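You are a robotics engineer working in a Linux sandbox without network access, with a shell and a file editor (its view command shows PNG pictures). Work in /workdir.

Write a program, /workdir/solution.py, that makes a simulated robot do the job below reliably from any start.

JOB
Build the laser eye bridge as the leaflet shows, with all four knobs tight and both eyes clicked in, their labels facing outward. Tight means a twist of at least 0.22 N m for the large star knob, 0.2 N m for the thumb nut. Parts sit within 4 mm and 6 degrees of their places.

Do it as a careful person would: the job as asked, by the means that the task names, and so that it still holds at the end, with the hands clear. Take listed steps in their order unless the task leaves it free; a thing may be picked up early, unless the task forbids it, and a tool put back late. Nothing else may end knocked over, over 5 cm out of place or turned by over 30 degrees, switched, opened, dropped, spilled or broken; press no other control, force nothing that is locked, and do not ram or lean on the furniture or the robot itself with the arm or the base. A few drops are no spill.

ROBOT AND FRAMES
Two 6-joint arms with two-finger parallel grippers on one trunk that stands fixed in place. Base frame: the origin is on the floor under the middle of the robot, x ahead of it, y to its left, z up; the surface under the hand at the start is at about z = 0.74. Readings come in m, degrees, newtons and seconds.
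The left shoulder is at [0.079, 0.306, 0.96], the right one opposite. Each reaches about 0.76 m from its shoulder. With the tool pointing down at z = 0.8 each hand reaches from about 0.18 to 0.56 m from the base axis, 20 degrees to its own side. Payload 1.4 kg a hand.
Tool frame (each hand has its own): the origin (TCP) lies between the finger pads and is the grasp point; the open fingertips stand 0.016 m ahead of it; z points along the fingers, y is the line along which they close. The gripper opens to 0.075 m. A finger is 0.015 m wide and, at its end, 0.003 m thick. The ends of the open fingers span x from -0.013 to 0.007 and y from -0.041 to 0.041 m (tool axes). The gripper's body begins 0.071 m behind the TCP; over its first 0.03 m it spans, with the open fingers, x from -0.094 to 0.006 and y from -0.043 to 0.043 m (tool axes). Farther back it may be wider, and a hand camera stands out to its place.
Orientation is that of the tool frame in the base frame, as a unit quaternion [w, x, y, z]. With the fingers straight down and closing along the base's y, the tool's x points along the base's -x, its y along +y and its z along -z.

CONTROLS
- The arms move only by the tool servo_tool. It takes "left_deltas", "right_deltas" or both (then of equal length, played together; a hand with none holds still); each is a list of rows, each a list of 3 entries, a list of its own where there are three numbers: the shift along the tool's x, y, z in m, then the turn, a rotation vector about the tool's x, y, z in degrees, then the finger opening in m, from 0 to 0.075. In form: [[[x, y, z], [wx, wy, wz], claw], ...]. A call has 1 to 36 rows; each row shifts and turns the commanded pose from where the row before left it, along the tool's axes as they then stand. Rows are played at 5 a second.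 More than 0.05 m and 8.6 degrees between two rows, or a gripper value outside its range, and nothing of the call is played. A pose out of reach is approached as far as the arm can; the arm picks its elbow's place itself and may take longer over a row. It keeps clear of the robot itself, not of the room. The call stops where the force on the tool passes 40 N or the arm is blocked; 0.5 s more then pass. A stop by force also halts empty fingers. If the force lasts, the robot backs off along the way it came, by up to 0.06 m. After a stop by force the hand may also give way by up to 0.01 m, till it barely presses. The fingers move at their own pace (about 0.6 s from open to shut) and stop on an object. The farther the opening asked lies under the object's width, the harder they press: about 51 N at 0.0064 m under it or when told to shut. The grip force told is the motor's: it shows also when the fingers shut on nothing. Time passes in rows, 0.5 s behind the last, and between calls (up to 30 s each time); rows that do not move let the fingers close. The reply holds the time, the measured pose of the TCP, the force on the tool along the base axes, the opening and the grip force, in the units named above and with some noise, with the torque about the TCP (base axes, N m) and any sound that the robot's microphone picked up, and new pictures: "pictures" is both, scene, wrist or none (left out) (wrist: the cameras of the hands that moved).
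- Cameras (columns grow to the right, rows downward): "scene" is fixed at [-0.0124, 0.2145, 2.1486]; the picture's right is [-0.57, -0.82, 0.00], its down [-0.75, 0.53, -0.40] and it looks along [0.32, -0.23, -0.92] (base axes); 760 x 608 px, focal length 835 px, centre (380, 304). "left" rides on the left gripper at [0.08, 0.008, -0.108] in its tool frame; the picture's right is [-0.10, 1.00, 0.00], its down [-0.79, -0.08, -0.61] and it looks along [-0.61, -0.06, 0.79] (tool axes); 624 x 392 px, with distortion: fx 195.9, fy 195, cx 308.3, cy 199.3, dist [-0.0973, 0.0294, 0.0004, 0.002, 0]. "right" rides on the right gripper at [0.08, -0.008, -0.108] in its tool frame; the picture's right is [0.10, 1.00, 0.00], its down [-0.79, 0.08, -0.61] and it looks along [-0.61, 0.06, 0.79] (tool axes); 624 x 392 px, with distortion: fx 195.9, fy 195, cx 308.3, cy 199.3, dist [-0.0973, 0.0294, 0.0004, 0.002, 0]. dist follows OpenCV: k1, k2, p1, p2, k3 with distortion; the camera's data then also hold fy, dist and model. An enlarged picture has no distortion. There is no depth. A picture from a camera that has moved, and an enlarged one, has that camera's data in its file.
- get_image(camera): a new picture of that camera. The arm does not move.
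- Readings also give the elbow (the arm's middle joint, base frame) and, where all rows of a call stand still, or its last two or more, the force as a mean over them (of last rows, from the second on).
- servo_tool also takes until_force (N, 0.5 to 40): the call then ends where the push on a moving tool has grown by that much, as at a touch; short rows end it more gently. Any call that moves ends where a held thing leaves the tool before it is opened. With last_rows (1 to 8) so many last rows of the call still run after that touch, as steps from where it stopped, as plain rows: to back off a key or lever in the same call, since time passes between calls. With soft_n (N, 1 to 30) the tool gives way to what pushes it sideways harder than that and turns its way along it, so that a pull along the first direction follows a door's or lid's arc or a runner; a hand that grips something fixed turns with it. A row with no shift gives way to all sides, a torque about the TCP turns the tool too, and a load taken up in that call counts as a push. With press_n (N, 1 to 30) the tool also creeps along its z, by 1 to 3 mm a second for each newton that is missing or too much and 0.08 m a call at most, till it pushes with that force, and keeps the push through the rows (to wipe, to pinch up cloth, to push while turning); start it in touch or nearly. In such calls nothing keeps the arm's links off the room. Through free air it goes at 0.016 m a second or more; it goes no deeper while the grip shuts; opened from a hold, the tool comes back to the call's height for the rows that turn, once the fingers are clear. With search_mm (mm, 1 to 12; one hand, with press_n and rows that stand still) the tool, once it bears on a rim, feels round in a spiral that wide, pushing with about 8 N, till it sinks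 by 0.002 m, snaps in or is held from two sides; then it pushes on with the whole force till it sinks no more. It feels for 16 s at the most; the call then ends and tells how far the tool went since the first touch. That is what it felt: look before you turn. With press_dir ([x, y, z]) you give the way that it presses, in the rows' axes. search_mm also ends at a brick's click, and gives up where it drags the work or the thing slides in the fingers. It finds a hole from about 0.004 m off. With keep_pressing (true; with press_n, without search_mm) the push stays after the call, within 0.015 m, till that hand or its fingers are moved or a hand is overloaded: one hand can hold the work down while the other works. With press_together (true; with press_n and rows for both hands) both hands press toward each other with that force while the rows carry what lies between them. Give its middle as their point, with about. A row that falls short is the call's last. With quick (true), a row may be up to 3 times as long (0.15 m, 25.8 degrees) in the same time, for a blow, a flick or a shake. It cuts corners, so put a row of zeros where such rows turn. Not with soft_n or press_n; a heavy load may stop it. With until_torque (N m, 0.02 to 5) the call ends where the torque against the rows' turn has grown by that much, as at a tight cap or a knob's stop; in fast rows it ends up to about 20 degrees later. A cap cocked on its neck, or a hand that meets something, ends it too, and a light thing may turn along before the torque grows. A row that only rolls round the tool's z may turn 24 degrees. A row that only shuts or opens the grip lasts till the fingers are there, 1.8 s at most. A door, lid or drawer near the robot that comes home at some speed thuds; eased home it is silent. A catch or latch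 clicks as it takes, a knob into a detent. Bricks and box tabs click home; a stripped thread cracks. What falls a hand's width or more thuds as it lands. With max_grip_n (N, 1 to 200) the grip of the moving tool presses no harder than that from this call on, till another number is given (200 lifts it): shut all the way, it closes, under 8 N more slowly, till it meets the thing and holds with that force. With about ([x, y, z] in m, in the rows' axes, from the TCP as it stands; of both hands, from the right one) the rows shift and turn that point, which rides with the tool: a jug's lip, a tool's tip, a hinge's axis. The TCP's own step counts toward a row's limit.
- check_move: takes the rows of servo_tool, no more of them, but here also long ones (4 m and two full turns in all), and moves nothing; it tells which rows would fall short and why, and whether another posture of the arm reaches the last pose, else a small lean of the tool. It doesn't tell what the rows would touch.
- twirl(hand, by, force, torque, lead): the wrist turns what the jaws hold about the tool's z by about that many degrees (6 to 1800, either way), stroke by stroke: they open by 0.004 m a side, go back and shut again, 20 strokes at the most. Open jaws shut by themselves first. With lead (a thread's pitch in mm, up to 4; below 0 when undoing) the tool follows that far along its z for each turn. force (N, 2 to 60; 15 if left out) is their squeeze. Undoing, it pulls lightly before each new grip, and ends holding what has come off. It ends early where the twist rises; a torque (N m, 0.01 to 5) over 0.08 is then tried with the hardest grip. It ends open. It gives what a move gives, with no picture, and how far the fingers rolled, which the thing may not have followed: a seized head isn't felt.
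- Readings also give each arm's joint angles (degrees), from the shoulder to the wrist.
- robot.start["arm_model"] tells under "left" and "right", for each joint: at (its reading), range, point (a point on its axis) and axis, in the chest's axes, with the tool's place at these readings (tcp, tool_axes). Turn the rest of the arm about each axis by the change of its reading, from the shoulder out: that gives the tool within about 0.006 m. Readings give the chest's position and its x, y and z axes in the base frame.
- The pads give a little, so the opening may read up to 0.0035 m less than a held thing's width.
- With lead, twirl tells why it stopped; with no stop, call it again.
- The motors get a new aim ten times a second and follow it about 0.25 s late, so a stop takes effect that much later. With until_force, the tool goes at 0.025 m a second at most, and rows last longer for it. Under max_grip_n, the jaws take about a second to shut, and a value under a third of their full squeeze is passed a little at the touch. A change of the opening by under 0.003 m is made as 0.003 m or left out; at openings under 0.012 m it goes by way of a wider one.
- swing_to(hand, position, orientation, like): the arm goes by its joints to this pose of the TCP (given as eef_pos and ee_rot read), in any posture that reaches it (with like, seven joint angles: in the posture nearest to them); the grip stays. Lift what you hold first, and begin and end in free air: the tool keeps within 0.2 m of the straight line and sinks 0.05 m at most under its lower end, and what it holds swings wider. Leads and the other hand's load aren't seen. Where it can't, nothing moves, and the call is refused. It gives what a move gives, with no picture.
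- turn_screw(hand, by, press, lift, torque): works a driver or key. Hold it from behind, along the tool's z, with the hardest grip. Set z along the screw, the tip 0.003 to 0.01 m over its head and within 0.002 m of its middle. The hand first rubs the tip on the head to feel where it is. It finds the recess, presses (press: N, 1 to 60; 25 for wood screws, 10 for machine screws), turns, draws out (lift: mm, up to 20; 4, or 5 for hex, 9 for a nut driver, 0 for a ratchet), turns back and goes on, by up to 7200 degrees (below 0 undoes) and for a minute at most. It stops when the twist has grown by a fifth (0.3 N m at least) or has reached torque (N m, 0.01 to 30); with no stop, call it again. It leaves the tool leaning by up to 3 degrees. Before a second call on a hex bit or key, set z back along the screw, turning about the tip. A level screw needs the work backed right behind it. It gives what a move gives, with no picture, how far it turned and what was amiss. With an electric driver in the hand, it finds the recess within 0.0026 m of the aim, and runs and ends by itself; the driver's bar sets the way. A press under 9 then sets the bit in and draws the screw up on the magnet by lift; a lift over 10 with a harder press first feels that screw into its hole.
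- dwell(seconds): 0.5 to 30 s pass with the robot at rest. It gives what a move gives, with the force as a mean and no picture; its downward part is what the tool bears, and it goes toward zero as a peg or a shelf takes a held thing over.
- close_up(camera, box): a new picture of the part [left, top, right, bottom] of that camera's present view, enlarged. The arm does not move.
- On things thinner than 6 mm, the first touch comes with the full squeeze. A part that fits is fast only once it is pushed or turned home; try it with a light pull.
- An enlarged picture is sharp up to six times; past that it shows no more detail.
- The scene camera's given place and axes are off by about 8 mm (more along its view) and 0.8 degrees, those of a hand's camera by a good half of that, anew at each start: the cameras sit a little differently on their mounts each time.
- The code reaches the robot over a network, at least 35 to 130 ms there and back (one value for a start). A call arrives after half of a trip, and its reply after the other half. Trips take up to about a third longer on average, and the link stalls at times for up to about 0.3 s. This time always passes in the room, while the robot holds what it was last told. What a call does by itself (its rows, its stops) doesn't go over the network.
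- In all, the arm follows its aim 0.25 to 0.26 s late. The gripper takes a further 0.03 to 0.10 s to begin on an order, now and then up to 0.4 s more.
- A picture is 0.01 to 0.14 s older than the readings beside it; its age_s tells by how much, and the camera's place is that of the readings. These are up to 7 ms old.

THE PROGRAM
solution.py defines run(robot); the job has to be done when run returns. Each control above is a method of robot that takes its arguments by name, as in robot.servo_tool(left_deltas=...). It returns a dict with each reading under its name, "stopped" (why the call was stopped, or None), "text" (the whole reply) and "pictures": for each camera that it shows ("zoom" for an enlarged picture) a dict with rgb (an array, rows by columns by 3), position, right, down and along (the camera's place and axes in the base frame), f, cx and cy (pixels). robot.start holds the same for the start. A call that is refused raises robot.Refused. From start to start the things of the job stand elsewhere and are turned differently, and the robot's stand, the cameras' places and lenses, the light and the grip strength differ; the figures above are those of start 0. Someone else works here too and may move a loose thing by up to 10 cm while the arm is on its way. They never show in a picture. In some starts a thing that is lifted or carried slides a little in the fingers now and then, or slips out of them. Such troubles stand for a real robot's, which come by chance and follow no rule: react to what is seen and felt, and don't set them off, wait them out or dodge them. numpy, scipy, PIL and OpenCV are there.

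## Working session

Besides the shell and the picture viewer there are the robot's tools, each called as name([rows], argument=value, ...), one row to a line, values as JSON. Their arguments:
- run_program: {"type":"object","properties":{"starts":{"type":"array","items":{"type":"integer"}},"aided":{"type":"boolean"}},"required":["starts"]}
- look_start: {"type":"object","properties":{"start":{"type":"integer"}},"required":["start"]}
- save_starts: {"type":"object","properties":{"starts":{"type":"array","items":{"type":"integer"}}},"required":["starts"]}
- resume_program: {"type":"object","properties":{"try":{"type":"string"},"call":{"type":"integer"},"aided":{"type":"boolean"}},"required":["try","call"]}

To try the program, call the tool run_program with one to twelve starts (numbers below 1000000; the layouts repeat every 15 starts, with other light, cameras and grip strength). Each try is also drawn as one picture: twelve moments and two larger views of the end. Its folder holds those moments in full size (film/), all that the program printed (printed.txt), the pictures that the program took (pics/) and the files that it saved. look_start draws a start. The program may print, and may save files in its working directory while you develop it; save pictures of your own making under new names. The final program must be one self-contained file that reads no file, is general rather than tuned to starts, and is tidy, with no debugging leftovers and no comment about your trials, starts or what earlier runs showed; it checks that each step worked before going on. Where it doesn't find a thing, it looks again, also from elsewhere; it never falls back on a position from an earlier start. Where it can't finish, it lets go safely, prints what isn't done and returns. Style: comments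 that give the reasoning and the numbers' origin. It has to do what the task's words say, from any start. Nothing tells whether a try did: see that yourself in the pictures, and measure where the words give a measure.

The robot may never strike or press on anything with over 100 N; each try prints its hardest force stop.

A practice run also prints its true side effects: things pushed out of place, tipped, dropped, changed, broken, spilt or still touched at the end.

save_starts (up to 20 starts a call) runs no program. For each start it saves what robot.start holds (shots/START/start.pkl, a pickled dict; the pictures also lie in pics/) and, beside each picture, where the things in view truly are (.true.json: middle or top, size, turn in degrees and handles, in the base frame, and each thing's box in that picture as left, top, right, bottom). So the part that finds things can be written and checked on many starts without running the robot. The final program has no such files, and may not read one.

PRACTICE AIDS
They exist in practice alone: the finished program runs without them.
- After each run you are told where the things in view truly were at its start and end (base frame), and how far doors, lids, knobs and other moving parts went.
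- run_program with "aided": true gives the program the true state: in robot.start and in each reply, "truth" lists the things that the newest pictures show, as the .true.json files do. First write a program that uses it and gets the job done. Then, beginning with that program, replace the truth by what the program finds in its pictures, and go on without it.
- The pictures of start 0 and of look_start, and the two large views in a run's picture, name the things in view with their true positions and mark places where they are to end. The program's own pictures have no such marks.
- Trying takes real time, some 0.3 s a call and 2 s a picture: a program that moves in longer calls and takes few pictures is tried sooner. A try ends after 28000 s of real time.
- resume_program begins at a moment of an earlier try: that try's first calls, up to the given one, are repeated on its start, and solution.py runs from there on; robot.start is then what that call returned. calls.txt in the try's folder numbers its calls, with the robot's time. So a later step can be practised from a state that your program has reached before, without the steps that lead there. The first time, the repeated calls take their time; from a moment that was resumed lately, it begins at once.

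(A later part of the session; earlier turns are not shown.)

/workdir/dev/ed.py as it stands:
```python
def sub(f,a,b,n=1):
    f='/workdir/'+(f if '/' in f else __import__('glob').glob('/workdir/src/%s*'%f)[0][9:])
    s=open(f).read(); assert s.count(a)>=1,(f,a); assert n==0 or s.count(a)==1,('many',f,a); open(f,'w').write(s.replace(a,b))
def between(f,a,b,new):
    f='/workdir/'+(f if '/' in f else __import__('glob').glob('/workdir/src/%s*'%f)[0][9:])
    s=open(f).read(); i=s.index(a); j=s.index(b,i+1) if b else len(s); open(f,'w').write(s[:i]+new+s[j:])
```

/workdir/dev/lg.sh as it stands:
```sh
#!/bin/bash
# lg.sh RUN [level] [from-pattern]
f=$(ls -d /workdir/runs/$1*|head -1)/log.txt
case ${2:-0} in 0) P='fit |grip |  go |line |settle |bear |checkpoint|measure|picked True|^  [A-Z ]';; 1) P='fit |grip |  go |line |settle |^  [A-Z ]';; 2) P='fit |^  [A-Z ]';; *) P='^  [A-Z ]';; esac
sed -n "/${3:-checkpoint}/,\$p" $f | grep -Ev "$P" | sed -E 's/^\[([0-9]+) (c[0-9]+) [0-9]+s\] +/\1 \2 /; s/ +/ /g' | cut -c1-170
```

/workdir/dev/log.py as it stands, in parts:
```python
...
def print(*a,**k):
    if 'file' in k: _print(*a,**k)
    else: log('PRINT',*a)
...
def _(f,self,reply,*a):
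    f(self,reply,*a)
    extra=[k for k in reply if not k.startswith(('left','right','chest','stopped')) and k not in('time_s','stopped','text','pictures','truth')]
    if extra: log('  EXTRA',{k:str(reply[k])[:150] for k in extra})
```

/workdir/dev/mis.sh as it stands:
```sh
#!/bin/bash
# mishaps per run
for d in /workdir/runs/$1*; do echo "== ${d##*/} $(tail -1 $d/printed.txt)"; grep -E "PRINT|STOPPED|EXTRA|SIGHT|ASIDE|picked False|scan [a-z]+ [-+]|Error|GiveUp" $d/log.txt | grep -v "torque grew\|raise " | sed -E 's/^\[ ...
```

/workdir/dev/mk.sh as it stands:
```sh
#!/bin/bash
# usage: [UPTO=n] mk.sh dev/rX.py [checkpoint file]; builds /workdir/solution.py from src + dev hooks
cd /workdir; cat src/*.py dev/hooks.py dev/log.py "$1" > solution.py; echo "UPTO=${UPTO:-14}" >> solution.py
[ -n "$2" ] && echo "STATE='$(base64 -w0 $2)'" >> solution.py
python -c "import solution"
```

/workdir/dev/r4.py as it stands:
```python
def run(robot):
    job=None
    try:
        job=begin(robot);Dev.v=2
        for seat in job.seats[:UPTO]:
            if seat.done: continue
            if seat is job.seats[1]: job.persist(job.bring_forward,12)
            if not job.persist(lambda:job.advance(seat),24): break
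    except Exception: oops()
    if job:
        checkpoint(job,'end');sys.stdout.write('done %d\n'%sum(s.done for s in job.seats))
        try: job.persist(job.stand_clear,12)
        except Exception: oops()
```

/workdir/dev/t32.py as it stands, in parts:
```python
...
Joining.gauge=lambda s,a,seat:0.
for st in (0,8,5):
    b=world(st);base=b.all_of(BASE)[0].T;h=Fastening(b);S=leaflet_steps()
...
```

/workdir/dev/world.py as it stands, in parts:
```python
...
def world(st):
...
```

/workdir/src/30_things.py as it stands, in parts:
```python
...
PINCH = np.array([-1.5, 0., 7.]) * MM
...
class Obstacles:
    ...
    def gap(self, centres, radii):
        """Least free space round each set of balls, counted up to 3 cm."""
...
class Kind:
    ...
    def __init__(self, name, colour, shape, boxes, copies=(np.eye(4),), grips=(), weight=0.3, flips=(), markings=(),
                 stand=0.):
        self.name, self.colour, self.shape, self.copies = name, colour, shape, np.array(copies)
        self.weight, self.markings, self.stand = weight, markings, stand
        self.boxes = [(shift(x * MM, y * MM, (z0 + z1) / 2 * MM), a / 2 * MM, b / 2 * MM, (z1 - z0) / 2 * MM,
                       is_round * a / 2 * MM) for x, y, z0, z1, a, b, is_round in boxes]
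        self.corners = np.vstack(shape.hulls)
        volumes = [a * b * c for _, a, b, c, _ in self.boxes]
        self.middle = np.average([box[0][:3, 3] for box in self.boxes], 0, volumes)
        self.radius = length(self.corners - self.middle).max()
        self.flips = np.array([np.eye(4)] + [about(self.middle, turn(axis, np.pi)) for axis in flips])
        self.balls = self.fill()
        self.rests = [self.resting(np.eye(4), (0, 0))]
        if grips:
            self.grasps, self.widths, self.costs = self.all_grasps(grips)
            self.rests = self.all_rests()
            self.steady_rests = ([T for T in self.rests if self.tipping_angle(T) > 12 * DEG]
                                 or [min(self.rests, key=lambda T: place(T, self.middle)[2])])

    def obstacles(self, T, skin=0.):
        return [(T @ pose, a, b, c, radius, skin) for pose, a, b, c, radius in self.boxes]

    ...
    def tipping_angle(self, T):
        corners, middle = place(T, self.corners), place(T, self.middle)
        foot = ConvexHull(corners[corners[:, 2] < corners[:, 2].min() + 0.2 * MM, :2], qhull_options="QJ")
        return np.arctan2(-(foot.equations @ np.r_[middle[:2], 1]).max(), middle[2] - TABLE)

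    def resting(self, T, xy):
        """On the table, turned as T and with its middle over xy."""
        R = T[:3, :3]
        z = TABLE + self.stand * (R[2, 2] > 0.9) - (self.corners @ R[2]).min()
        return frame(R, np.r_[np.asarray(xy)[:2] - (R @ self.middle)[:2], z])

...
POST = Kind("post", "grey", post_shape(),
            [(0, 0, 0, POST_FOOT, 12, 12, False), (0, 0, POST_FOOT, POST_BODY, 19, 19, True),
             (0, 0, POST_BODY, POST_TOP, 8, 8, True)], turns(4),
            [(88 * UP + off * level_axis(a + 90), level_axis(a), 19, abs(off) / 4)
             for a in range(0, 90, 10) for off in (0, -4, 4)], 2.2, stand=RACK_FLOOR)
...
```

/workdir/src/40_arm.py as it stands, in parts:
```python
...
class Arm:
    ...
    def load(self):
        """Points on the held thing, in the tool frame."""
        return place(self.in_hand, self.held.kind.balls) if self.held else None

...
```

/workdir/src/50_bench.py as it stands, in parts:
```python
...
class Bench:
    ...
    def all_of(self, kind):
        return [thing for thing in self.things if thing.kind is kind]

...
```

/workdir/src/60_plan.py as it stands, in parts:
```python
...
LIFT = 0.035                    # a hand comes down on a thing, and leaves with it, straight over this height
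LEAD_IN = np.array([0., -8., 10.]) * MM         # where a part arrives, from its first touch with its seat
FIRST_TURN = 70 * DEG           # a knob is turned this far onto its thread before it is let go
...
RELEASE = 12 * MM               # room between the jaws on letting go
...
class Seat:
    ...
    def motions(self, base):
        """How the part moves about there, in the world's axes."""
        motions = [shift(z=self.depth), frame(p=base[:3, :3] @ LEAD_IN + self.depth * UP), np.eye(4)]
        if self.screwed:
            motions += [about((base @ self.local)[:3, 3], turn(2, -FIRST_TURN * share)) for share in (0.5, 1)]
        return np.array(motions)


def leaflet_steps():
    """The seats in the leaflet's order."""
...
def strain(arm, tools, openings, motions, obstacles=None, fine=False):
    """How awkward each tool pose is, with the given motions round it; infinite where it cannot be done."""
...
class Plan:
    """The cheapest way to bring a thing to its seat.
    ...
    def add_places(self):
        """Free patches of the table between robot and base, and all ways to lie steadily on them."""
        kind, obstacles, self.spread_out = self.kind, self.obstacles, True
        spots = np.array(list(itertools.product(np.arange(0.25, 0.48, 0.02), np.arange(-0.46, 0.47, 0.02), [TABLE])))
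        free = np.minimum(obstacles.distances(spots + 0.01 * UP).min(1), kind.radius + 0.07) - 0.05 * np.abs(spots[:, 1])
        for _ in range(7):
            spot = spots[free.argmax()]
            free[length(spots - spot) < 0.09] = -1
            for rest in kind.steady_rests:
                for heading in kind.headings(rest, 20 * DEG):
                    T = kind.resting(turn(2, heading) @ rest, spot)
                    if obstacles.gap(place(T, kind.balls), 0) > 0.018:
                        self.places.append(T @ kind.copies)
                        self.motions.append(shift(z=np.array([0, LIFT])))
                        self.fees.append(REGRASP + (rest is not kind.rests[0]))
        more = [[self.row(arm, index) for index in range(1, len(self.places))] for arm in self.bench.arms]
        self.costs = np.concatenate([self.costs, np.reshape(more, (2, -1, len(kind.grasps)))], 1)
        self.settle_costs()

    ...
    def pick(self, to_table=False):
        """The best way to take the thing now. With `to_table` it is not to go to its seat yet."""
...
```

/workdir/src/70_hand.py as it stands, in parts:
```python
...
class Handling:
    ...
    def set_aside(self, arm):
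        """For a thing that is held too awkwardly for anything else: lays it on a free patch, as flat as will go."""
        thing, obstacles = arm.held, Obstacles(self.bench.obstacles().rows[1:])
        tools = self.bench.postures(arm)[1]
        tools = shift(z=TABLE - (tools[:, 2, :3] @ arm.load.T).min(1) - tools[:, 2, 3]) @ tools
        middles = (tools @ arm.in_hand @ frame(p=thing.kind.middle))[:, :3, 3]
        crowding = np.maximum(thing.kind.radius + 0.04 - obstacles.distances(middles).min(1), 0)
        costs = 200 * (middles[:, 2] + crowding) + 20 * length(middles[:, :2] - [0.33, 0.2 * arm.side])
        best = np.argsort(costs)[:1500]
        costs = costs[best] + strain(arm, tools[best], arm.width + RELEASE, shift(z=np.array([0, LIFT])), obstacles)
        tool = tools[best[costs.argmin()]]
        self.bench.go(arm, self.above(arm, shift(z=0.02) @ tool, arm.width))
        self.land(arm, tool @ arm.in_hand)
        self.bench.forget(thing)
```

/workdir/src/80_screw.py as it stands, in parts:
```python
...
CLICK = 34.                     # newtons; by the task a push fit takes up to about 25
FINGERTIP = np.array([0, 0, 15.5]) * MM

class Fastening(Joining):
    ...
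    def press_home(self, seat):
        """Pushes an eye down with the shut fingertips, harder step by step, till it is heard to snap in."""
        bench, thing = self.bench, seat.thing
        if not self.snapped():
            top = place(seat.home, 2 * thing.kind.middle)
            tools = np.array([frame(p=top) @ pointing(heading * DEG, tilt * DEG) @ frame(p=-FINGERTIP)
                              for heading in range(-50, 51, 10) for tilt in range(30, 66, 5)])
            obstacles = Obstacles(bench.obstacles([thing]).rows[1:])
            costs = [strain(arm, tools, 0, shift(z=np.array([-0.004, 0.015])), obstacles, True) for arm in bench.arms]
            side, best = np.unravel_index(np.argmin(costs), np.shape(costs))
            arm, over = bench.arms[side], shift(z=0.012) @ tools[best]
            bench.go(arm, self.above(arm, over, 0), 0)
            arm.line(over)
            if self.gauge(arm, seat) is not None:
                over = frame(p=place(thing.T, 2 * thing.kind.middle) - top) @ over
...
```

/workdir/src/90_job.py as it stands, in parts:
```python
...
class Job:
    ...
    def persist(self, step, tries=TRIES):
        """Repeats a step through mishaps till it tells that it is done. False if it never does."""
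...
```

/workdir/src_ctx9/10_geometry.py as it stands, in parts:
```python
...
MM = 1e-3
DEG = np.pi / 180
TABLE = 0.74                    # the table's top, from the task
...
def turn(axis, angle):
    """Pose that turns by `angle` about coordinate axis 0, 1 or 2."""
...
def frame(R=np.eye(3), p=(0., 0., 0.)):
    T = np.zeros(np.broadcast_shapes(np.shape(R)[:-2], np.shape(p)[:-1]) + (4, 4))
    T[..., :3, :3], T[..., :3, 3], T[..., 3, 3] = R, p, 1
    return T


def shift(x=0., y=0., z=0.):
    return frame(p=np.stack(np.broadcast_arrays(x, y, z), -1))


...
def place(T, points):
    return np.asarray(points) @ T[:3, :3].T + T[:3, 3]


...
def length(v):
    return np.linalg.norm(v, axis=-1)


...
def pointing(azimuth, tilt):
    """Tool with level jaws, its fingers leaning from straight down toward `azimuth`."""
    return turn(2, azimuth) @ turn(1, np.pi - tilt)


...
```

```bash
cd /workdir; cat > /tmp/e.py <<'EOF'
exec(open('/workdir/dev/ed.py').read())
sub('80','FINGERTIP = np.array([0, 0, 15.5]) * MM','FINGERTIP = np.array([4.5, 0, 15.5]) * MM          # the corner of the fingers that is lowest in a leaning hand')
sub('80','''            tools = np.array([frame(p=top) @ pointing(heading * DEG, tilt * DEG) @ frame(p=-FINGERTIP)
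                              for heading in range(-50, 51, 10) for tilt in range(30, 66, 5)])''','''            tools = np.array([frame(p=top + aside * MM * Y) @ pointing(heading * DEG, tilt * DEG) @ frame(p=-FINGERTIP)
                              for aside in (-6, 0, 6) for heading in range(-50, 51, 10) for tilt in range(30, 66, 5)])''')
between('70','''        crowding = np''','''        tool = tools[best[costs''','''        costs = 200 * middles[:, 2] + 60 * length(middles[:, :2] - [0.33, 0.15 * arm.side]) ** 2
        best = np.argsort(costs)[:1500]
        free = obstacles.gap(arm.load @ np.swapaxes(tools[best, :3, :3], 1, 2) + tools[best, None, :3, 3], 0)
        costs = costs[best] - 500 * free + strain(arm, tools[best], arm.width + RELEASE, UP_AND_DOWN, obstacles)
''')
sub('60','LEAD_IN = ','UP_AND_DOWN = shift(z=np.array([0, LIFT]))\nLEAD_IN = ')
sub('60','self.motions.append(shift(z=np.array([0, LIFT])))','self.motions.append(UP_AND_DOWN)')
sub('30','''            self.steady_rests = ([T for T in self.rests if self.tipping_angle(T) > 12 * DEG]
                                 or [min(self.rests, key=lambda T: place(T, self.middle)[2])])
''','''            self.steady_rests = ([T for T in self.rests if self.tipping_angle(T) > 12 * DEG]
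                                 or [T for T in self.rests if abs(T[2, 2]) < 0.05])
''')
EOF
python /tmp/e.py; sed -i 's/for st in (0,8,5)/for st in (0,8)/' dev/t32.py; python dev/t32.py; cat > /tmp/t.py <<'EOF'
exec(open('/workdir/dev/world.py').read())
b=world(2);th=b.all_of(POST)[0];S=leaflet_steps()
for yaw in (0,60,120,180):
    th.T=POST.resting(turn(2,yaw*DEG)@POST.steady_rests[0],(.42,.28));p=Plan(b,th,S[1]);t=time.time();c=p.pick();print(yaw,th.T[:3,2].round(1),c.cost,len(p.places),np.sort(p.togo)[:3],time.time()-t)
EOF
python /tmp/t.py
```

```text
post None False aside [375. 128. 750.] [-0.8  -0.6   0.02] 4s
hanger 2 [0. 0. 1.] aside [328. -92. 761.] [-0.01  0.07  1.  ] 3s
cross bar None False aside [317. -96. 752.] [-0.02 -1.   -0.01] 3s
the laser eye has not clicked in right [ 13.6   17.3  109.41  14.23 -24.89 -27.53] 44.99999999999634 2.9557041481137274 [-0.44  7.5   5.43 12.69  7.67 -0.71]
the laser eye has not clicked in right [ 25.16  20.77 108.67   3.05 -18.82 -16.57] 49.99999999999321 3.6730191335082054 [-0.69  8.21  5.93 17.47  6.49 -0.71]
post None False aside [229. 171. 750.] [-0.18 -0.98  0.01] 3s
hanger 301 [ 0.   -0.88  0.47] aside [ 353. -177.  757.] [ 0.   -0.87  0.5 ] 2s
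cross bar None False aside [291. 135. 753.] [-0.01 -0.8   0.6 ] 3s
the laser eye has not clicked in left [-25.16  20.8  108.71   2.99  18.82  16.57] 49.99999999999321 3.6730191335082054 [ 0.69  8.2   5.93 17.47 -6.49  0.71]
the laser eye has not clicked in left [-13.6   17.33 109.44  14.17  24.89  27.53] 44.9999999999964 2.9557041481137274 [ 0.44  7.5   5.43 12.69 -7.67  0.71]
0 [-1.  -0.3 -0. ] 9.67698040317828 379 [0.   7.7  7.74] 2.9172401428222656
60 [-0.3 -1.  -0. ] 3.1189316827209335 1 [0.] 0.26223301887512207
120 [ 0.7 -0.7 -0. ] 5.4524478659999005 1 [0.] 0.16696953773498535
180 [ 1.   0.3 -0. ] 9.822653799198008 379 [0.   7.7  7.74] 3.0094752311706543
```

```bash
cd /workdir; cat > /tmp/e.py <<'EOF'
exec(open('/workdir/dev/ed.py').read())
sub('70','''        tools = shift(z=TABLE - (tools[:, 2, :3] @ arm.load.T).min(1) - tools[:, 2, 3]) @ tools
''','''        lowest = np.minimum((tools[:, 2, :3] @ arm.load.T).min(1), tools[:, 2, :3] @ PINCH - 0.014)
        tools = shift(z=TABLE - lowest - tools[:, 2, 3]) @ tools
''')
EOF
python /tmp/e.py; dev/mk.sh dev/r4.py
```

```text
(no output)
```

run_program(starts=[38,39,40,41,42,43,44,45,46,49])

```text
start 38: the program ran to its end; ended at 2833 s after 1648 calls; force stops 1, the hardest at 79 N; side effects: none; picture: runs/035_start38/film.png
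truly, at the start (base frame, m): cross bar middle [0.345, 0.086, 0.754], turned -84.0 degrees; bridge post middle [0.63, 0.42, 0.823], turned -90.0 degrees; height spacer middle [0.564, 0.223, 0.749], turned 147.0 degrees; sensor hanger middle [0.489, -0.425, 0.769], turned -51.0 degrees; bridge post middle [0.63, 0.36, 0.823], turned -90.0 degrees; height spacer middle [0.679, 0.275, 0.749], turned 72.0 degrees; sensor hanger middle [0.455, -0.103, 0.769], turned -22.0 degrees; reflector strip middle [0.443, -0.286, 0.748], turned 69.0 degrees; large star knob middle [0.426, 0.11, 0.753], turned -17.0 degrees; thumb nut middle [0.525, 0.43, 0.753], turned -111.0 degrees; laser eye middle [0.762, -0.323, 0.748], turned -75.0 degrees; large star knob middle [0.579, 0.173, 0.753], turned 83.0 degrees; thumb nut middle [0.741, 0.272, 0.753], turned 42.0 degrees; laser eye middle [0.556, -0.092, 0.748], turned -113.0 degrees
truly, at the end (base frame, m): cross bar middle [0.505, 0.1, 0.893], turned -90.0 degrees; bridge post middle [0.505, 0.225, 0.827], turned -91.0 degrees; height spacer middle [0.505, 0.225, 0.87], turned 150.0 degrees; sensor hanger middle [0.494, 0.146, 0.87], turned -90.0 degrees; bridge post middle [0.505, -0.025, 0.827], turned 179.0 degrees; height spacer middle [0.504, -0.025, 0.87], turned 31.0 degrees; sensor hanger middle [0.493, 0.056, 0.87], turned -90.0 degrees; reflector strip middle [0.483, 0.1, 0.756], turned 90.0 degrees; large star knob middle [0.505, -0.025, 0.908], turned -15.0 degrees; thumb nut middle [0.505, 0.055, 0.912], turned 169.0 degrees; laser eye middle [0.482, 0.146, 0.87], turned -90.0 degrees; large star knob middle [0.505, 0.225, 0.908], turned 62.0 degrees; thumb nut middle [0.505, 0.145, 0.912], turned -1.0 degrees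; laser eye middle [0.482, 0.056, 0.87], turned -90.0 degrees
done 14

start 39: the program ran to its end; ended at 1314 s after 719 calls; force stops 11, the hardest at 45 N; side effects: none; picture: runs/035_start39/film.png
truly, at the start (base frame, m): cross bar middle [0.662, -0.242, 0.754], turned 3.0 degrees; bridge post middle [0.63, 0.42, 0.823], turned -90.0 degrees; height spacer middle [0.599, 0.532, 0.749], turned 154.0 degrees; sensor hanger middle [0.422, -0.265, 0.769], turned -178.0 degrees; bridge post middle [0.63, 0.36, 0.823], turned -90.0 degrees; height spacer middle [0.251, 0.452, 0.749], turned 88.0 degrees; sensor hanger middle [0.585, -0.342, 0.769], turned 93.0 degrees; reflector strip middle [0.405, -0.138, 0.748], turned 153.0 degrees; large star knob middle [0.594, 0.244, 0.753], turned 141.0 degrees; thumb nut middle [0.382, 0.141, 0.753], turned 107.0 degrees; laser eye middle [0.562, -0.103, 0.748], turned -9.0 degrees; large star knob middle [0.566, 0.144, 0.753], turned -147.0 degrees; thumb nut middle [0.442, 0.299, 0.753], turned -46.0 degrees; laser eye middle [0.405, 0.016, 0.748], turned -127.0 degrees
truly, at the end (base frame, m): cross bar middle [0.505, 0.101, 0.893], turned 90.0 degrees; bridge post middle [0.505, 0.225, 0.827], turned -90.0 degrees; height spacer middle [0.505, -0.024, 0.87], turned 83.0 degrees; sensor hanger middle [0.422, -0.265, 0.769], turned -178.0 degrees; bridge post middle [0.505, -0.025, 0.827], turned -180.0 degrees; height spacer middle [0.505, 0.225, 0.87], turned -68.0 degrees; sensor hanger middle [0.585, -0.342, 0.769], turned 93.0 degrees; reflector strip middle [0.483, 0.1, 0.756], turned 90.0 degrees; large star knob middle [0.505, -0.025, 0.908], turned 160.0 degrees; thumb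 nut middle [0.382, 0.141, 0.753], turned 107.0 degrees; laser eye middle [0.562, -0.103, 0.748], turned -9.0 degrees; large star knob middle [0.3, 0.139, 0.755], turned 132.0 degrees; thumb nut middle [0.442, 0.299, 0.753], turned -46.0 degrees; laser eye middle [0.405, 0.016, 0.748], turned -127.0 degrees
done 7

start 40: the program ran to its end; ended at 473 s after 234 calls; force stops 0; side effects: none; picture: runs/035_start40/film.png
truly, at the start (base frame, m): cross bar middle [0.698, -0.297, 0.754], turned -106.0 degrees; bridge post middle [0.63, 0.42, 0.823], turned -90.0 degrees; height spacer middle [0.545, 0.503, 0.749], turned -38.0 degrees; sensor hanger middle [0.416, 0.013, 0.769], turned 172.0 degrees; bridge post middle [0.63, 0.36, 0.823], turned -90.0 degrees; height spacer middle [0.597, 0.114, 0.749], turned 66.0 degrees; sensor hanger middle [0.477, -0.179, 0.769], turned -65.0 degrees; reflector strip middle [0.559, -0.338, 0.748], turned 56.0 degrees; large star knob middle [0.474, 0.361, 0.753], turned -66.0 degrees; thumb nut middle [0.357, 0.172, 0.753], turned -75.0 degrees; laser eye middle [0.38, -0.106, 0.748], turned -136.0 degrees; large star knob middle [0.66, 0.498, 0.753], turned 24.0 degrees; thumb nut middle [0.595, 0.215, 0.753], turned -179.0 degrees; laser eye middle [0.227, -0.124, 0.748], turned -179.0 degrees
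truly, at the end (base frame, m): cross bar middle [0.698, -0.297, 0.754], turned -106.0 degrees; bridge post middle [0.269, 0.138, 0.75], turned 168.0 degrees; height spacer middle [0.545, 0.503, 0.749], turned -38.0 degrees; sensor hanger middle [0.416, 0.013, 0.769], turned 172.0 degrees; bridge post middle [0.505, -0.025, 0.827], turned 180.0 degrees; height spacer middle [0.597, 0.114, 0.749], turned 66.0 degrees; sensor hanger middle [0.477, -0.179, 0.769], turned -65.0 degrees; reflector strip middle [0.483, 0.1, 0.756], turned 90.0 degrees; large star knob middle [0.474, 0.361, 0.753], turned -66.0 degrees; thumb nut middle [0.357, 0.172, 0.753], turned -75.0 degrees; laser eye middle [0.38, -0.106, 0.748], turned -136.0 degrees; large star knob middle [0.66, 0.498, 0.753], turned 24.0 degrees; thumb nut middle [0.595, 0.215, 0.753], turned -179.0 degrees; laser eye middle [0.227, -0.124, 0.748], turned -179.0 degrees
<run_path>.GiveUp: the post is out of reach
done 2

start 41: the program ran to its end; ended at 2714 s after 1474 calls; force stops 0; side effects: none; picture: runs/035_start41/film.png
truly, at the start (base frame, m): cross bar middle [0.662, -0.182, 0.754], turned -81.0 degrees; bridge post middle [0.63, 0.27, 0.823], turned -90.0 degrees; height spacer middle [0.562, 0.029, 0.749], turned 51.0 degrees; sensor hanger middle [0.571, -0.185, 0.769], turned 23.0 degrees; bridge post middle [0.63, 0.21, 0.823], turned -90.0 degrees; height spacer middle [0.418, 0.07, 0.749], turned -70.0 degrees; sensor hanger middle [0.517, -0.393, 0.769], turned 111.0 degrees; reflector strip middle [0.406, -0.328, 0.748], turned -33.0 degrees; large star knob middle [0.598, 0.103, 0.753], turned -12.0 degrees; thumb nut middle [0.459, 0.302, 0.753], turned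 159.0 degrees; laser eye middle [0.406, -0.083, 0.748], turned -105.0 degrees; large star knob middle [0.66, 0.107, 0.753], turned 33.0 degrees; thumb nut middle [0.351, 0.088, 0.753], turned -41.0 degrees; laser eye middle [0.54, -0.278, 0.748], turned 123.0 degrees
truly, at the end (base frame, m): cross bar middle [0.505, -0.049, 0.893], turned -90.0 degrees; bridge post middle [0.505, -0.175, 0.827], turned -91.0 degrees; height spacer middle [0.504, 0.075, 0.87], turned 61.0 degrees; sensor hanger middle [0.494, -0.005, 0.87], turned -90.0 degrees; bridge post middle [0.505, 0.075, 0.827], turned -91.0 degrees; height spacer middle [0.505, -0.176, 0.87], turned -69.0 degrees; sensor hanger middle [0.494, -0.095, 0.87], turned -90.0 degrees; reflector strip middle [0.483, -0.05, 0.756], turned 90.0 degrees; large star knob middle [0.505, -0.175, 0.908], turned -78.0 degrees; thumb nut middle [0.505, -0.004, 0.912], turned 175.0 degrees; laser eye middle [0.482, -0.005, 0.87], turned -90.0 degrees; large star knob middle [0.505, 0.075, 0.908], turned 13.0 degrees; thumb nut middle [0.505, -0.094, 0.912], turned -57.0 degrees; laser eye middle [0.482, -0.095, 0.87], turned -90.0 degrees
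done 14

start 42: the program ran to its end; ended at 470 s after 283 calls; force stops 0; side effects: none; picture: runs/035_start42/film.png
truly, at the start (base frame, m): cross bar middle [0.651, -0.1, 0.754], turned -88.0 degrees; bridge post middle [0.63, 0.42, 0.823], turned -90.0 degrees; height spacer middle [0.485, 0.391, 0.749], turned -124.0 degrees; sensor hanger middle [0.478, -0.082, 0.769], turned -64.0 degrees; bridge post middle [0.63, 0.36, 0.823], turned -90.0 degrees; height spacer middle [0.461, 0.556, 0.749], turned 80.0 degrees; sensor hanger middle [0.38, -0.042, 0.769], turned 68.0 degrees; reflector strip middle [0.428, -0.408, 0.748], turned -2.0 degrees; large star knob middle [0.422, 0.172, 0.753], turned 52.0 degrees; thumb nut middle [0.346, 0.298, 0.753], turned 131.0 degrees; laser eye middle [0.378, 0.049, 0.748], turned -42.0 degrees; large star knob middle [0.559, 0.234, 0.753], turned -39.0 degrees; thumb nut middle [0.639, 0.227, 0.753], turned -53.0 degrees; laser eye middle [0.605, 0.133, 0.748], turned -82.0 degrees
truly, at the end (base frame, m): cross bar middle [0.651, -0.1, 0.754], turned -88.0 degrees; bridge post middle [0.63, 0.419, 0.823], turned -90.0 degrees; height spacer middle [0.485, 0.391, 0.749], turned -124.0 degrees; sensor hanger middle [0.478, -0.082, 0.769], turned -64.0 degrees; bridge post middle [0.505, -0.025, 0.827], turned -90.0 degrees; height spacer middle [0.461, 0.556, 0.749], turned 80.0 degrees; sensor hanger middle [0.38, -0.042, 0.769], turned 68.0 degrees; reflector strip middle [0.483, 0.1, 0.756], turned -90.0 degrees; large star knob middle [0.422, 0.172, 0.753], turned 52.0 degrees; thumb nut middle [0.346, 0.298, 0.753], turned 131.0 degrees; laser eye middle [0.378, 0.049, 0.748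], turned -42.0 degrees; large star knob middle [0.559, 0.234, 0.753], turned -39.0 degrees; thumb nut middle [0.639, 0.227, 0.753], turned -53.0 degrees; laser eye middle [0.605, 0.133, 0.748], turned -82.0 degrees
<run_path>.GiveUp: the post is nowhere to be seen
done 2

start 43: the program ran to its end; ended at 2631 s after 1363 calls; force stops 0; side effects: none; picture: runs/035_start43/film.png
truly, at the start (base frame, m): cross bar middle [0.634, -0.228, 0.754], turned -89.0 degrees; bridge post middle [0.63, 0.32, 0.823], turned -90.0 degrees; height spacer middle [0.601, 0.162, 0.749], turned -167.0 degrees; sensor hanger middle [0.497, -0.222, 0.769], turned 19.0 degrees; bridge post middle [0.63, 0.26, 0.823], turned -90.0 degrees; height spacer middle [0.433, 0.337, 0.749], turned -29.0 degrees; sensor hanger middle [0.261, -0.061, 0.769], turned 78.0 degrees; reflector strip middle [0.625, -0.472, 0.748], turned -82.0 degrees; large star knob middle [0.395, 0.028, 0.753], turned -26.0 degrees; thumb nut middle [0.512, 0.171, 0.753], turned -177.0 degrees; laser eye middle [0.536, -0.344, 0.748], turned 106.0 degrees; large star knob middle [0.597, 0.036, 0.753], turned 136.0 degrees; thumb nut middle [0.36, 0.122, 0.753], turned 29.0 degrees; laser eye middle [0.346, -0.286, 0.748], turned -85.0 degrees
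truly, at the end (base frame, m): cross bar middle [0.505, 0.0, 0.893], turned -90.0 degrees; bridge post middle [0.505, 0.125, 0.827], turned 179.0 degrees; height spacer middle [0.505, -0.126, 0.87], turned -178.0 degrees; sensor hanger middle [0.494, -0.044, 0.87], turned -90.0 degrees; bridge post middle [0.505, -0.125, 0.827], turned 179.0 degrees; height spacer middle [0.504, 0.125, 0.87], turned -104.0 degrees; sensor hanger middle [0.493, 0.045, 0.87], turned -90.0 degrees; reflector strip middle [0.483, 0.0, 0.756], turned 90.0 degrees; large star knob middle [0.505, -0.125, 0.908], turned -80.0 degrees; thumb nut middle [0.505, 0.045, 0.912], turned -126.0 degrees; laser eye middle [0.482, 0.045, 0.87], turned -90.0 degrees; large star knob middle [0.505, 0.125, 0.908], turned 169.0 degrees; thumb nut middle [0.505, -0.045, 0.912], turned 4.0 degrees; laser eye middle [0.482, -0.044, 0.87], turned -90.0 degrees
done 14

start 44: the program ran to its end; ended at 2335 s after 1461 calls; force stops 17, the hardest at 45 N; side effects: bridge nut is still touched; picture: runs/035_start44/film.png
truly, at the start (base frame, m): cross bar middle [0.66, -0.146, 0.754], turned 75.0 degrees; bridge post middle [0.63, 0.22, 0.823], turned -90.0 degrees; height spacer middle [0.379, -0.112, 0.749], turned 121.0 degrees; sensor hanger middle [0.411, -0.263, 0.769], turned -25.0 degrees; bridge post middle [0.63, 0.16, 0.823], turned -90.0 degrees; height spacer middle [0.586, 0.073, 0.749], turned 58.0 degrees; sensor hanger middle [0.396, -0.353, 0.769], turned -38.0 degrees; reflector strip middle [0.709, -0.538, 0.748], turned -50.0 degrees; large star knob middle [0.355, 0.193, 0.753], turned -133.0 degrees; thumb nut middle [0.563, -0.03, 0.753], turned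 -134.0 degrees; laser eye middle [0.371, -0.174, 0.748], turned -95.0 degrees; large star knob middle [0.285, -0.041, 0.753], turned 89.0 degrees; thumb nut middle [0.561, 0.27, 0.753], turned 133.0 degrees; laser eye middle [0.455, -0.554, 0.748], turned 95.0 degrees
truly, at the end (base frame, m): cross bar middle [0.322, -0.046, 0.772], turned 70.0 degrees; bridge post middle [0.342, -0.186, 0.783], turned -110.0 degrees; height spacer middle [0.302, -0.171, 0.779], turned 73.0 degrees; sensor hanger middle [0.351, -0.007, 0.761], turned -113.0 degrees; bridge post middle [0.426, 0.049, 0.776], turned -110.0 degrees; height spacer middle [0.386, 0.063, 0.772], turned 72.0 degrees; sensor hanger middle [0.33, -0.096, 0.764], turned -110.0 degrees; reflector strip middle [0.483, -0.1, 0.756], turned 90.0 degrees; large star knob middle [0.35, 0.077, 0.768], turned -112.0 degrees; thumb nut middle [0.289, -0.082, 0.772], turned -106.0 degrees; laser eye middle [0.366, -0.175, 0.748], turned -92.0 degrees; large star knob middle [0.265, -0.159, 0.775], turned -119.0 degrees; thumb nut middle [0.386, 0.095, 0.858], turned 161.0 degrees; laser eye middle [0.455, -0.554, 0.748], turned 95.0 degrees
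done 11

start 45: the program ran to its end; ended at 2829 s after 1535 calls; force stops 2, the hardest at 42 N; side effects: none; picture: runs/035_start45/film.png
truly, at the start (base frame, m): cross bar middle [0.665, -0.28, 0.754], turned -100.0 degrees; bridge post middle [0.63, 0.22, 0.823], turned -90.0 degrees; height spacer middle [0.45, 0.337, 0.749], turned -55.0 degrees; sensor hanger middle [0.31, -0.345, 0.769], turned -74.0 degrees; bridge post middle [0.63, 0.16, 0.823], turned -90.0 degrees; height spacer middle [0.31, 0.256, 0.749], turned -21.0 degrees; sensor hanger middle [0.319, -0.466, 0.769], turned -38.0 degrees; reflector strip middle [0.45, -0.437, 0.748], turned -104.0 degrees; large star knob middle [0.672, 0.023, 0.753], turned 63.0 degrees; thumb nut middle [0.553, 0.244, 0.753], turned -95.0 degrees; laser eye middle [0.558, -0.557, 0.748], turned -10.0 degrees; large star knob middle [0.461, 0.251, 0.753], turned 108.0 degrees; thumb nut middle [0.309, 0.096, 0.753], turned -121.0 degrees; laser eye middle [0.414, -0.272, 0.748], turned -101.0 degrees
truly, at the end (base frame, m): cross bar middle [0.505, -0.101, 0.893], turned -90.0 degrees; bridge post middle [0.505, -0.225, 0.827], turned -91.0 degrees; height spacer middle [0.505, 0.024, 0.87], turned -148.0 degrees; sensor hanger middle [0.494, -0.055, 0.87], turned -90.0 degrees; bridge post middle [0.505, 0.025, 0.827], turned 179.0 degrees; height spacer middle [0.505, -0.226, 0.87], turned -80.0 degrees; sensor hanger middle [0.494, -0.145, 0.87], turned -90.0 degrees; reflector strip middle [0.483, -0.1, 0.756], turned -90.0 degrees; large star knob middle [0.505, 0.025, 0.908], turned 36.0 degrees; thumb nut middle [0.505, -0.056, 0.912], turned -125.0 degrees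; laser eye middle [0.482, -0.055, 0.87], turned -90.0 degrees; large star knob middle [0.505, -0.225, 0.908], turned 57.0 degrees; thumb nut middle [0.505, -0.146, 0.912], turned 164.0 degrees; laser eye middle [0.482, -0.145, 0.87], turned -90.0 degrees
done 14

start 46: the program ran to its end; ended at 2608 s after 1352 calls; force stops 0; side effects: none; picture: runs/035_start46/film.png
truly, at the start (base frame, m): cross bar middle [0.523, -0.354, 0.754], turned -1.0 degrees; bridge post middle [0.63, 0.32, 0.823], turned -90.0 degrees; height spacer middle [0.587, 0.391, 0.749], turned -44.0 degrees; sensor hanger middle [0.442, -0.227, 0.769], turned -179.0 degrees; bridge post middle [0.63, 0.26, 0.823], turned -90.0 degrees; height spacer middle [0.734, 0.27, 0.749], turned 52.0 degrees; sensor hanger middle [0.353, -0.022, 0.769], turned 118.0 degrees; reflector strip middle [0.713, -0.452, 0.748], turned -174.0 degrees; large star knob middle [0.425, -0.02, 0.753], turned -99.0 degrees; thumb nut middle [0.434, 0.263, 0.753], turned -108.0 degrees; laser eye middle [0.36, -0.243, 0.748], turned 156.0 degrees; large star knob middle [0.349, 0.432, 0.753], turned -78.0 degrees; thumb nut middle [0.581, 0.16, 0.753], turned -92.0 degrees; laser eye middle [0.598, -0.122, 0.748], turned 33.0 degrees
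truly, at the end (base frame, m): cross bar middle [0.505, -0.001, 0.893], turned 90.0 degrees; bridge post middle [0.505, -0.125, 0.827], turned -91.0 degrees; height spacer middle [0.505, -0.126, 0.87], turned -99.0 degrees; sensor hanger middle [0.494, -0.046, 0.87], turned -90.0 degrees; bridge post middle [0.505, 0.125, 0.827], turned -91.0 degrees; height spacer middle [0.505, 0.124, 0.87], turned 12.0 degrees; sensor hanger middle [0.493, 0.045, 0.87], turned -90.0 degrees; reflector strip middle [0.483, 0.0, 0.756], turned -90.0 degrees; large star knob middle [0.505, -0.125, 0.908], turned -70.0 degrees; thumb nut middle [0.505, 0.044, 0.912], turned 174.0 degrees; laser eye middle [0.482, 0.045, 0.87], turned -90.0 degrees; large star knob middle [0.505, 0.125, 0.908], turned -61.0 degrees; thumb nut middle [0.505, -0.046, 0.912], turned -66.0 degrees; laser eye middle [0.482, -0.046, 0.87], turned -90.0 degrees
done 14

start 49: the program ran to its end; ended at 3956 s after 1808 calls; force stops 0; side effects: none; picture: runs/035_start49/film.png
truly, at the start (base frame, m): cross bar middle [0.616, -0.102, 0.754], turned 83.0 degrees; bridge post middle [0.63, 0.32, 0.823], turned -90.0 degrees; height spacer middle [0.563, 0.277, 0.749], turned 45.0 degrees; sensor hanger middle [0.419, -0.14, 0.769], turned -75.0 degrees; bridge post middle [0.63, 0.26, 0.823], turned -90.0 degrees; height spacer middle [0.564, 0.164, 0.749], turned 34.0 degrees; sensor hanger middle [0.432, -0.324, 0.769], turned -168.0 degrees; reflector strip middle [0.328, -0.421, 0.748], turned -14.0 degrees; large star knob middle [0.339, 0.06, 0.753], turned -18.0 degrees; thumb nut middle [0.471, 0.47, 0.753], turned -156.0 degrees; laser eye middle [0.582, -0.392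, 0.748], turned -98.0 degrees; large star knob middle [0.567, 0.081, 0.753], turned 12.0 degrees; thumb nut middle [0.398, 0.384, 0.753], turned 160.0 degrees; laser eye middle [0.704, -0.262, 0.748], turned 173.0 degrees
truly, at the end (base frame, m): cross bar middle [0.506, 0.0, 0.893], turned 90.0 degrees; bridge post middle [0.505, 0.125, 0.827], turned -90.0 degrees; height spacer middle [0.505, -0.125, 0.87], turned 1.0 degrees; sensor hanger middle [0.451, -0.142, 0.759], turned -81.0 degrees; bridge post middle [0.505, -0.125, 0.827], turned -92.0 degrees; height spacer middle [0.506, 0.125, 0.87], turned 4.0 degrees; sensor hanger middle [0.432, -0.324, 0.769], turned -168.0 degrees; reflector strip middle [0.483, 0.0, 0.756], turned 90.0 degrees; large star knob middle [0.212, -0.217, 0.755], turned 129.0 degrees; thumb nut middle [0.471, 0.47, 0.753], turned -156.0 degrees; laser eye middle [0.582, -0.392, 0.748], turned -98.0 degrees; large star knob middle [0.505, -0.125, 0.908], turned -130.0 degrees; thumb nut middle [0.398, 0.384, 0.753], turned 160.0 degrees; laser eye middle [0.704, -0.262, 0.748], turned 173.0 degrees
<run_path>.GiveUp: the star knob is out of reach
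done 7
```

```bash
cd /workdir; sed -i 's/cut -c1-170/cut -c1-170/' dev/lg.sh; for s in 38 40 41 42 43 45 46; do dev/mis.sh 035_start$s 100 | cut -c1-130; done
```

```text
== 035_start38 done 14
c812 the hanger does not go into its seat
c817 the hanger has slid in the fingers
c852 STOPPED servo_tool stopped in row 6 (right hand): the held thing left the tool
c853 the right hand was stopped on its way: stopped in row 6 (right hand): the held thing left the tool
c858 scan scene +hanger [ 525. -290. 756.] up[-0. -0.9 0.5]
c1372 scan scene -laser eye [328. -78. 765.] +laser eye [330. -78. 765.] up[0. 0. 1.]
c1387 STOPPED servo_tool stopped in row 6 (left hand): the held thing left the tool
c1388 the left hand was stopped: stopped in row 6 (left hand): the held thing left the tool
c1398 scan left +laser eye [ 296. -102. 766.] up[ 0. -0. 1.]
c1470 the laser eye has not clicked in
c1486 STOPPED servo_tool stopped in row 3 (right hand): the force on the tool passed its limit at 79 N (the readings are from afte
c1486 EXTRA {'stops so far': '1, the hardest at 79 N'} x5
c1493 the laser eye has not clicked in
c1494 EXTRA {'stops so far': '1, the hardest at 79 N'} x20
c1517 the laser eye has not clicked in
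c1518 EXTRA {'stops so far': '1, the hardest at 79 N'} x14
c1533 STOPPED servo_tool stopped in row 3 (right hand): the arm was blocked (hand on something outside)
c1533 EXTRA {'stops so far': '2, the hardest at 79 N'} x5
c1539 the laser eye has not clicked in
c1540 EXTRA {'stops so far': '2, the hardest at 79 N'} x14
c1555 EXTRA {'heard': 'snap', 'stops so far': '2, the hardest at 79 N'}
c1556 EXTRA {'stops so far': '2, the hardest at 79 N'} x56
c1641 EXTRA {'heard': 'snap', 'stops so far': '2, the hardest at 79 N'}
c1642 EXTRA {'stops so far': '2, the hardest at 79 N'} x6
== 035_start40 done 2
c159 SIGHT post True [3.23 3.68 -1.96 | -0.02 -0.08 34.34] pic 61
c171 the post has slid through the fingers
c186 the post has slid in the fingers x2
c198 the post cannot be made out in the hand x2
c218 ASIDE post
c233 scan scene +post [-12. 22. 826.] up[ 0. 0. -1.]
<run_path>.GiveUp: the post is out of reach
== 035_start41 done 14
c130 SIGHT post True [0.96 -1.72 -0.11 | -0.50 -0.39 17.53] pic 38
c165 SIGHT post True [3.40 0.16 -3.07 | 0.30 -0.21 -10.30] pic 106
c173 the post has slid in the fingers
c254 SIGHT spacer False [0.00 0.00 0.00 | 0.00 0.00 0.00] pic 0
c1337 STOPPED servo_tool stopped in row 3 (right hand): the arm was blocked (hand on something outside)
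c1337 EXTRA {'heard': 'snap', 'stops so far': '1'}
c1338 EXTRA {'stops so far': '1'} x6
c1347 SIGHT laser eye False [0.00 0.00 0.00 | 0.00 0.00 0.00] pic 0
c1350 scan scene +laser eye [ 711. -718. 760.] up[1. 0. 0.]
c1351 EXTRA {'stops so far': '1'}
c1352 SIGHT laser eye False [0.00 0.00 0.00 | 0.00 0.00 0.00] pic 0
c1356 scan scene +laser eye [406. -78. 750.] up[-0. 1. 0.]
c1357 EXTRA {'stops so far': '1'} x77
c1467 EXTRA {'heard': 'snap', 'stops so far': '1'}
c1468 EXTRA {'stops so far': '1'} x6
== 035_start42 done 2
c102 scan scene +leaflet [828. 184. 849.] up[ 0. -0. 1.]
c210 the post has slid in the fingers
c239 SIGHT post False [0.00 0.00 0.00 | 0.00 0.00 0.00] pic 0
c239 picked False moved [0.00 0.00 0.00 | 0.00 0.00 0.00]  
c247 the left hand was stopped on its way: it fell short of its aim
<run_path>.GiveUp: the post is nowhere to be seen
== 035_start43 done 14
c132 scan scene -laser eye [ 618. -514. 760.] +laser eye [ 340. -290. 748.] up[-0. -1. -0.]
c180 SIGHT post True [0.55 0.41 -1.61 | 0.11 -0.03 -26.65] pic 70
c190 the post cannot be made out in the hand
c195 the post has slid in the fingers x3
c207 ASIDE post
c228 scan left +post [318. 161. 749.] up[-1. 0.3 0. ]
c1252 EXTRA {'heard': 'snap'} x2
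== 035_start45 done 14
c168 SIGHT post True [1.06 -2.61 -1.18 | -0.69 -0.26 33.70] pic 79
c198 the post has slid in the fingers
c1220 the laser eye has slid in the fingers
c1285 STOPPED servo_tool stopped in row 3 (right hand): the arm was blocked (hand on something outside)
c1285 EXTRA {'stops so far': '1'} x5
c1291 the laser eye has not clicked in
c1292 EXTRA {'stops so far': '1'} x20
c1315 the laser eye has not clicked in
c1316 EXTRA {'stops so far': '1'} x20
c1339 the laser eye has not clicked in
c1340 EXTRA {'stops so far': '1'} x19
c1362 the laser eye has not clicked in
c1363 EXTRA {'stops so far': '1'} x16
c1380 STOPPED servo_tool stopped in row 4 (right hand): the force on the tool passed its limit at 40 N (the readings are from afte
c1380 EXTRA {'stops so far': '2, the hardest at 40 N'} x4
c1386 the laser eye has not clicked in
c1387 EXTRA {'stops so far': '2, the hardest at 40 N'} x18
c1406 STOPPED servo_tool stopped in row 3 (right hand): the force on the tool passed its limit at 42 N (the readings are from afte
c1406 EXTRA {'stops so far': '3, the hardest at 42 N'} x4
c1412 the laser eye has not clicked in
c1413 EXTRA {'stops so far': '3, the hardest at 42 N'} x12
c1426 EXTRA {'heard': 'snap', 'stops so far': '3, the hardest at 42 N'}
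c1427 EXTRA {'stops so far': '3, the hardest at 42 N'} x67
c1528 EXTRA {'heard': 'snap', 'stops so far': '3, the hardest at 42 N'}
c1529 EXTRA {'stops so far': '3, the hardest at 42 N'} x6
== 035_start46 done 14
c152 SIGHT post True [1.13 -1.05 0.10 | -0.23 -0.12 30.05] pic 55
c159 the post has slid in the fingers
c273 SIGHT spacer False [0.00 0.00 0.00 | 0.00 0.00 0.00] pic 0
c273 picked False moved [0.84 -0.54 -0.05 | 0.06 -0.18 -0.23]  
c282 scan left +spacer [725. 267. 748.] up[0. 0. 1.]
c287 SIGHT spacer False [0.00 0.00 0.00 | 0.00 0.00 0.00] pic 0
c287 picked False moved [2.10 -0.12 2.71 | -0.08 -0.33 0.37]  
c296 scan left +spacer [726. 274. 749.] up[0. 0. 1.]
c301 SIGHT spacer False [0.00 0.00 0.00 | 0.00 0.00 0.00] pic 0
c301 picked False moved [1.29 -0.05 0.53 | 0.04 -0.07 0.76]  
c310 scan left +spacer [725. 284. 748.] up[0. 0. 1.]
c315 SIGHT spacer False [0.00 0.00 0.00 | 0.00 0.00 0.00] pic 0
c315 picked False moved [0.95 -0.47 0.39 | -0.21 -0.11 1.69]  
c324 scan left +spacer [725. 284. 748.] up[0. 0. 1.]
c332 SIGHT spacer False [0.00 0.00 0.00 | 0.00 0.00 0.00] pic 0
c1257 EXTRA {'heard': 'snap'}
c1266 SIGHT laser eye False [0.00 0.00 0.00 | 0.00 0.00 0.00] pic 0
c1269 scan scene +laser eye [ 344. -251. 751.] up[-0. -1. 0.]
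c1345 EXTRA {'heard': 'snap'}
```

```bash
cd /workdir; sed -i "s/'left','right','chest','stopped'))/'left','right','chest','stop'))/" dev/log.py; sed -i 's/grep -v "torque grew\\|raise "/grep -v "torque grew\\|raise \\|EXTRA {.stops\\|picked False"/' dev/mis.sh; for s in 39 44 49; do dev/mis.sh 035_start$s 100 | grep -v "was stopped" | sed 's/STOPPED servo_tool stopped in//; s/(the readings.*//' | cut -c1-120 | head -32; done
```

```text
== 035_start39 done 7
c128 SIGHT star knob False [0.00 0.00 0.00 | 0.00 0.00 0.00] pic 0
c134 scan scene +star knob [638. 116. 757.] up[-0. -0. 1.]
c138 SIGHT post True [-1.91 -1.48 0.96 | 0.54 -0.00 17.98] pic 37
c552  row 8 (left hand): the force on the tool passed its limit at 45 N 
c563 SIGHT star knob True [-1.60 0.68 7.46 | -0.14 -0.41 -0.04] pic 266
c573  row 3 (left hand): the force on the tool passed its limit at 40 N 
c576  row 8 (left hand): the force on the tool passed its limit at 40 N 
c579  row 7 (left hand): the force on the tool passed its limit at 40 N 
c582  row 7 (left hand): the force on the tool passed its limit at 40 N 
c585  row 6 (left hand): the force on the tool passed its limit at 40 N 
c589  row 3 (left hand): the force on the tool passed its limit at 40 N 
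c593  row 4 (left hand): the force on the tool passed its limit at 40 N 
c597  row 4 (left hand): the force on the tool passed its limit at 40 N 
c600 ASIDE star knob
c601  row 4 (left hand): the force on the tool passed its limit at 40 N 
c604 ASIDE star knob
c605  row 5 (left hand): the force on the tool passed its limit at 40 N 
c608 ASIDE star knob
c625 scan scene +star knob [300. 139. 756.] up[-0.8 -0.5 0.4]
c628 SIGHT star knob False [0.00 0.00 0.00 | 0.00 0.00 0.00] pic 0
c635 scan scene +star knob [300. 139. 756.] up[-0.8 -0.5 0.4]
c637 SIGHT star knob False [0.00 0.00 0.00 | 0.00 0.00 0.00] pic 0
c644 scan scene +star knob [300. 139. 756.] up[-0.8 -0.5 0.4]
c646 SIGHT star knob False [0.00 0.00 0.00 | 0.00 0.00 0.00] pic 0
c653 scan scene +star knob [298. 135. 757.] up[0. 0. 1.]
c656 SIGHT star knob False [0.00 0.00 0.00 | 0.00 0.00 0.00] pic 0
c664 scan scene +star knob [298. 135. 757.] up[0. 0. 1.]
c666 SIGHT star knob False [0.00 0.00 0.00 | 0.00 0.00 0.00] pic 0
c674 scan scene +star knob [298. 135. 757.] up[0. 0. 1.]
c676 SIGHT star knob False [0.00 0.00 0.00 | 0.00 0.00 0.00] pic 0
c684 scan scene +star knob [300. 139. 756.] up[-0.8 -0.5 0.4]
== 035_start44 done 11
c146 the seat of the reflector strip cannot be made out x4
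c474 SIGHT post True [-0.21 -2.16 -0.94 | 0.32 0.15 38.99] pic 399
c478 SIGHT post True [0.52 -0.44 0.10 | -0.44 -0.03 35.40] pic 401
c1336 the seat of the thumb nut cannot be made out x2
c1348  row 3 (left hand): the force on the tool passed its limit at 45 N 
c1351  row 7 (left hand): the force on the tool passed its limit at 44 N 
c1354  row 7 (left hand): the force on the tool passed its limit at 42 N 
c1357  row 7 (left hand): the force on the tool passed its limit at 42 N 
c1361  row 4 (left hand): the force on the tool passed its limit at 40 N 
c1364  row 6 (left hand): the force on the tool passed its limit at 40 N 
c1367 ASIDE thumb nut
c1368  row 4 (left hand): the force on the tool passed its limit at 40 N 
c1371  row 9 (left hand): the force on the tool passed its limit at 40 N 
c1374  row 8 (left hand): the force on the tool passed its limit at 40 N 
c1377  row 8 (left hand): the force on the tool passed its limit at 40 N 
c1380 ASIDE thumb nut
c1381  row 4 (left hand): the force on the tool passed its limit at 40 N 
c1383 ASIDE thumb nut
c1384  row 7 (left hand): the force on the tool passed its limit at 40 N 
c1387 ASIDE thumb nut
c1388  row 4 (left hand): the force on the tool passed its limit at 40 N 
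c1391 ASIDE thumb nut
c1392  row 3 (left hand): the force on the tool passed its limit at 40 N 
c1395  row 10 (left hand): the force on the tool passed its limit at 40 N 
c1398  row 9 (left hand): the force on the tool passed its limit at 40 N 
c1401  row 7 (left hand): the force on the tool passed its limit at 40 N 
c1404 EXTRA {'heard': 'thud, thud', 'stops so far': '17, the hardest at 45 N'}
c1406 ASIDE thumb nut
c1409 ASIDE thumb nut
c1412 ASIDE thumb nut
c1415 ASIDE thumb nut
== 035_start49 done 7
c168 SIGHT post True [3.78 -3.09 1.36 | 0.05 -0.37 -39.09] pic 50
c175 the post has slid in the fingers
c183 the post cannot be made out in the hand x2
c209 the post has slid in the fingers
c211 ASIDE post
c236 scan left +post [310. 159. 749.] up[ 0.7 0.7 -0. ]
c241 SIGHT post True [-0.30 4.23 0.76 | 0.08 0.42 -40.27] pic 208
c251 the post has slid in the fingers
c259 the post cannot be made out in the hand x3
c280 the post has slid in the fingers
c281 ASIDE post
c302 scan left +post [254. 225. 750.] up[0.7 0.7 0. ]
c319 the post has slid in the fingers
c555 EXTRA {'heard': 'thud'}
c567 the star knob does not sit in its place
c572 SIGHT star knob False [0.00 0.00 0.00 | 0.00 0.00 0.00] pic 0
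c576 scan scene +star knob [ 211. -222. 756.] up[-0.8 -0.5 0.4]
c729 SIGHT star knob False [0.00 0.00 0.00 | 0.00 0.00 0.00] pic 0
c759 scan right +star knob [ 464. -661. 756.] up[-0.8 -0.5 0.4]
c762 SIGHT star knob False [0.00 0.00 0.00 | 0.00 0.00 0.00] pic 0
c812 scan left -hanger [ 409. -146. 760.]
c827 scan scene +star knob [ 211. -222. 756.] up[-0.8 -0.5 0.4]
c830 SIGHT star knob False [0.00 0.00 0.00 | 0.00 0.00 0.00] pic 0
c852 scan left +star knob [ 209. -219. 756.] up[0.9 0.5 0. ]
c856 SIGHT star knob False [0.00 0.00 0.00 | 0.00 0.00 0.00] pic 0
c874 scan right +star knob [ 212. -223. 758.] up[-0.8 -0.5 0.4]
c877 SIGHT star knob False [0.00 0.00 0.00 | 0.00 0.00 0.00] pic 0
c951 scan scene +star knob [ 211. -222. 756.] up[-0.8 -0.5 0.4]
c954 SIGHT star knob False [0.00 0.00 0.00 | 0.00 0.00 0.00] pic 0
c1028 scan scene +star knob [ 211. -222. 756.] up[-0.8 -0.5 0.4]
c1031 SIGHT star knob False [0.00 0.00 0.00 | 0.00 0.00 0.00] pic 0
```

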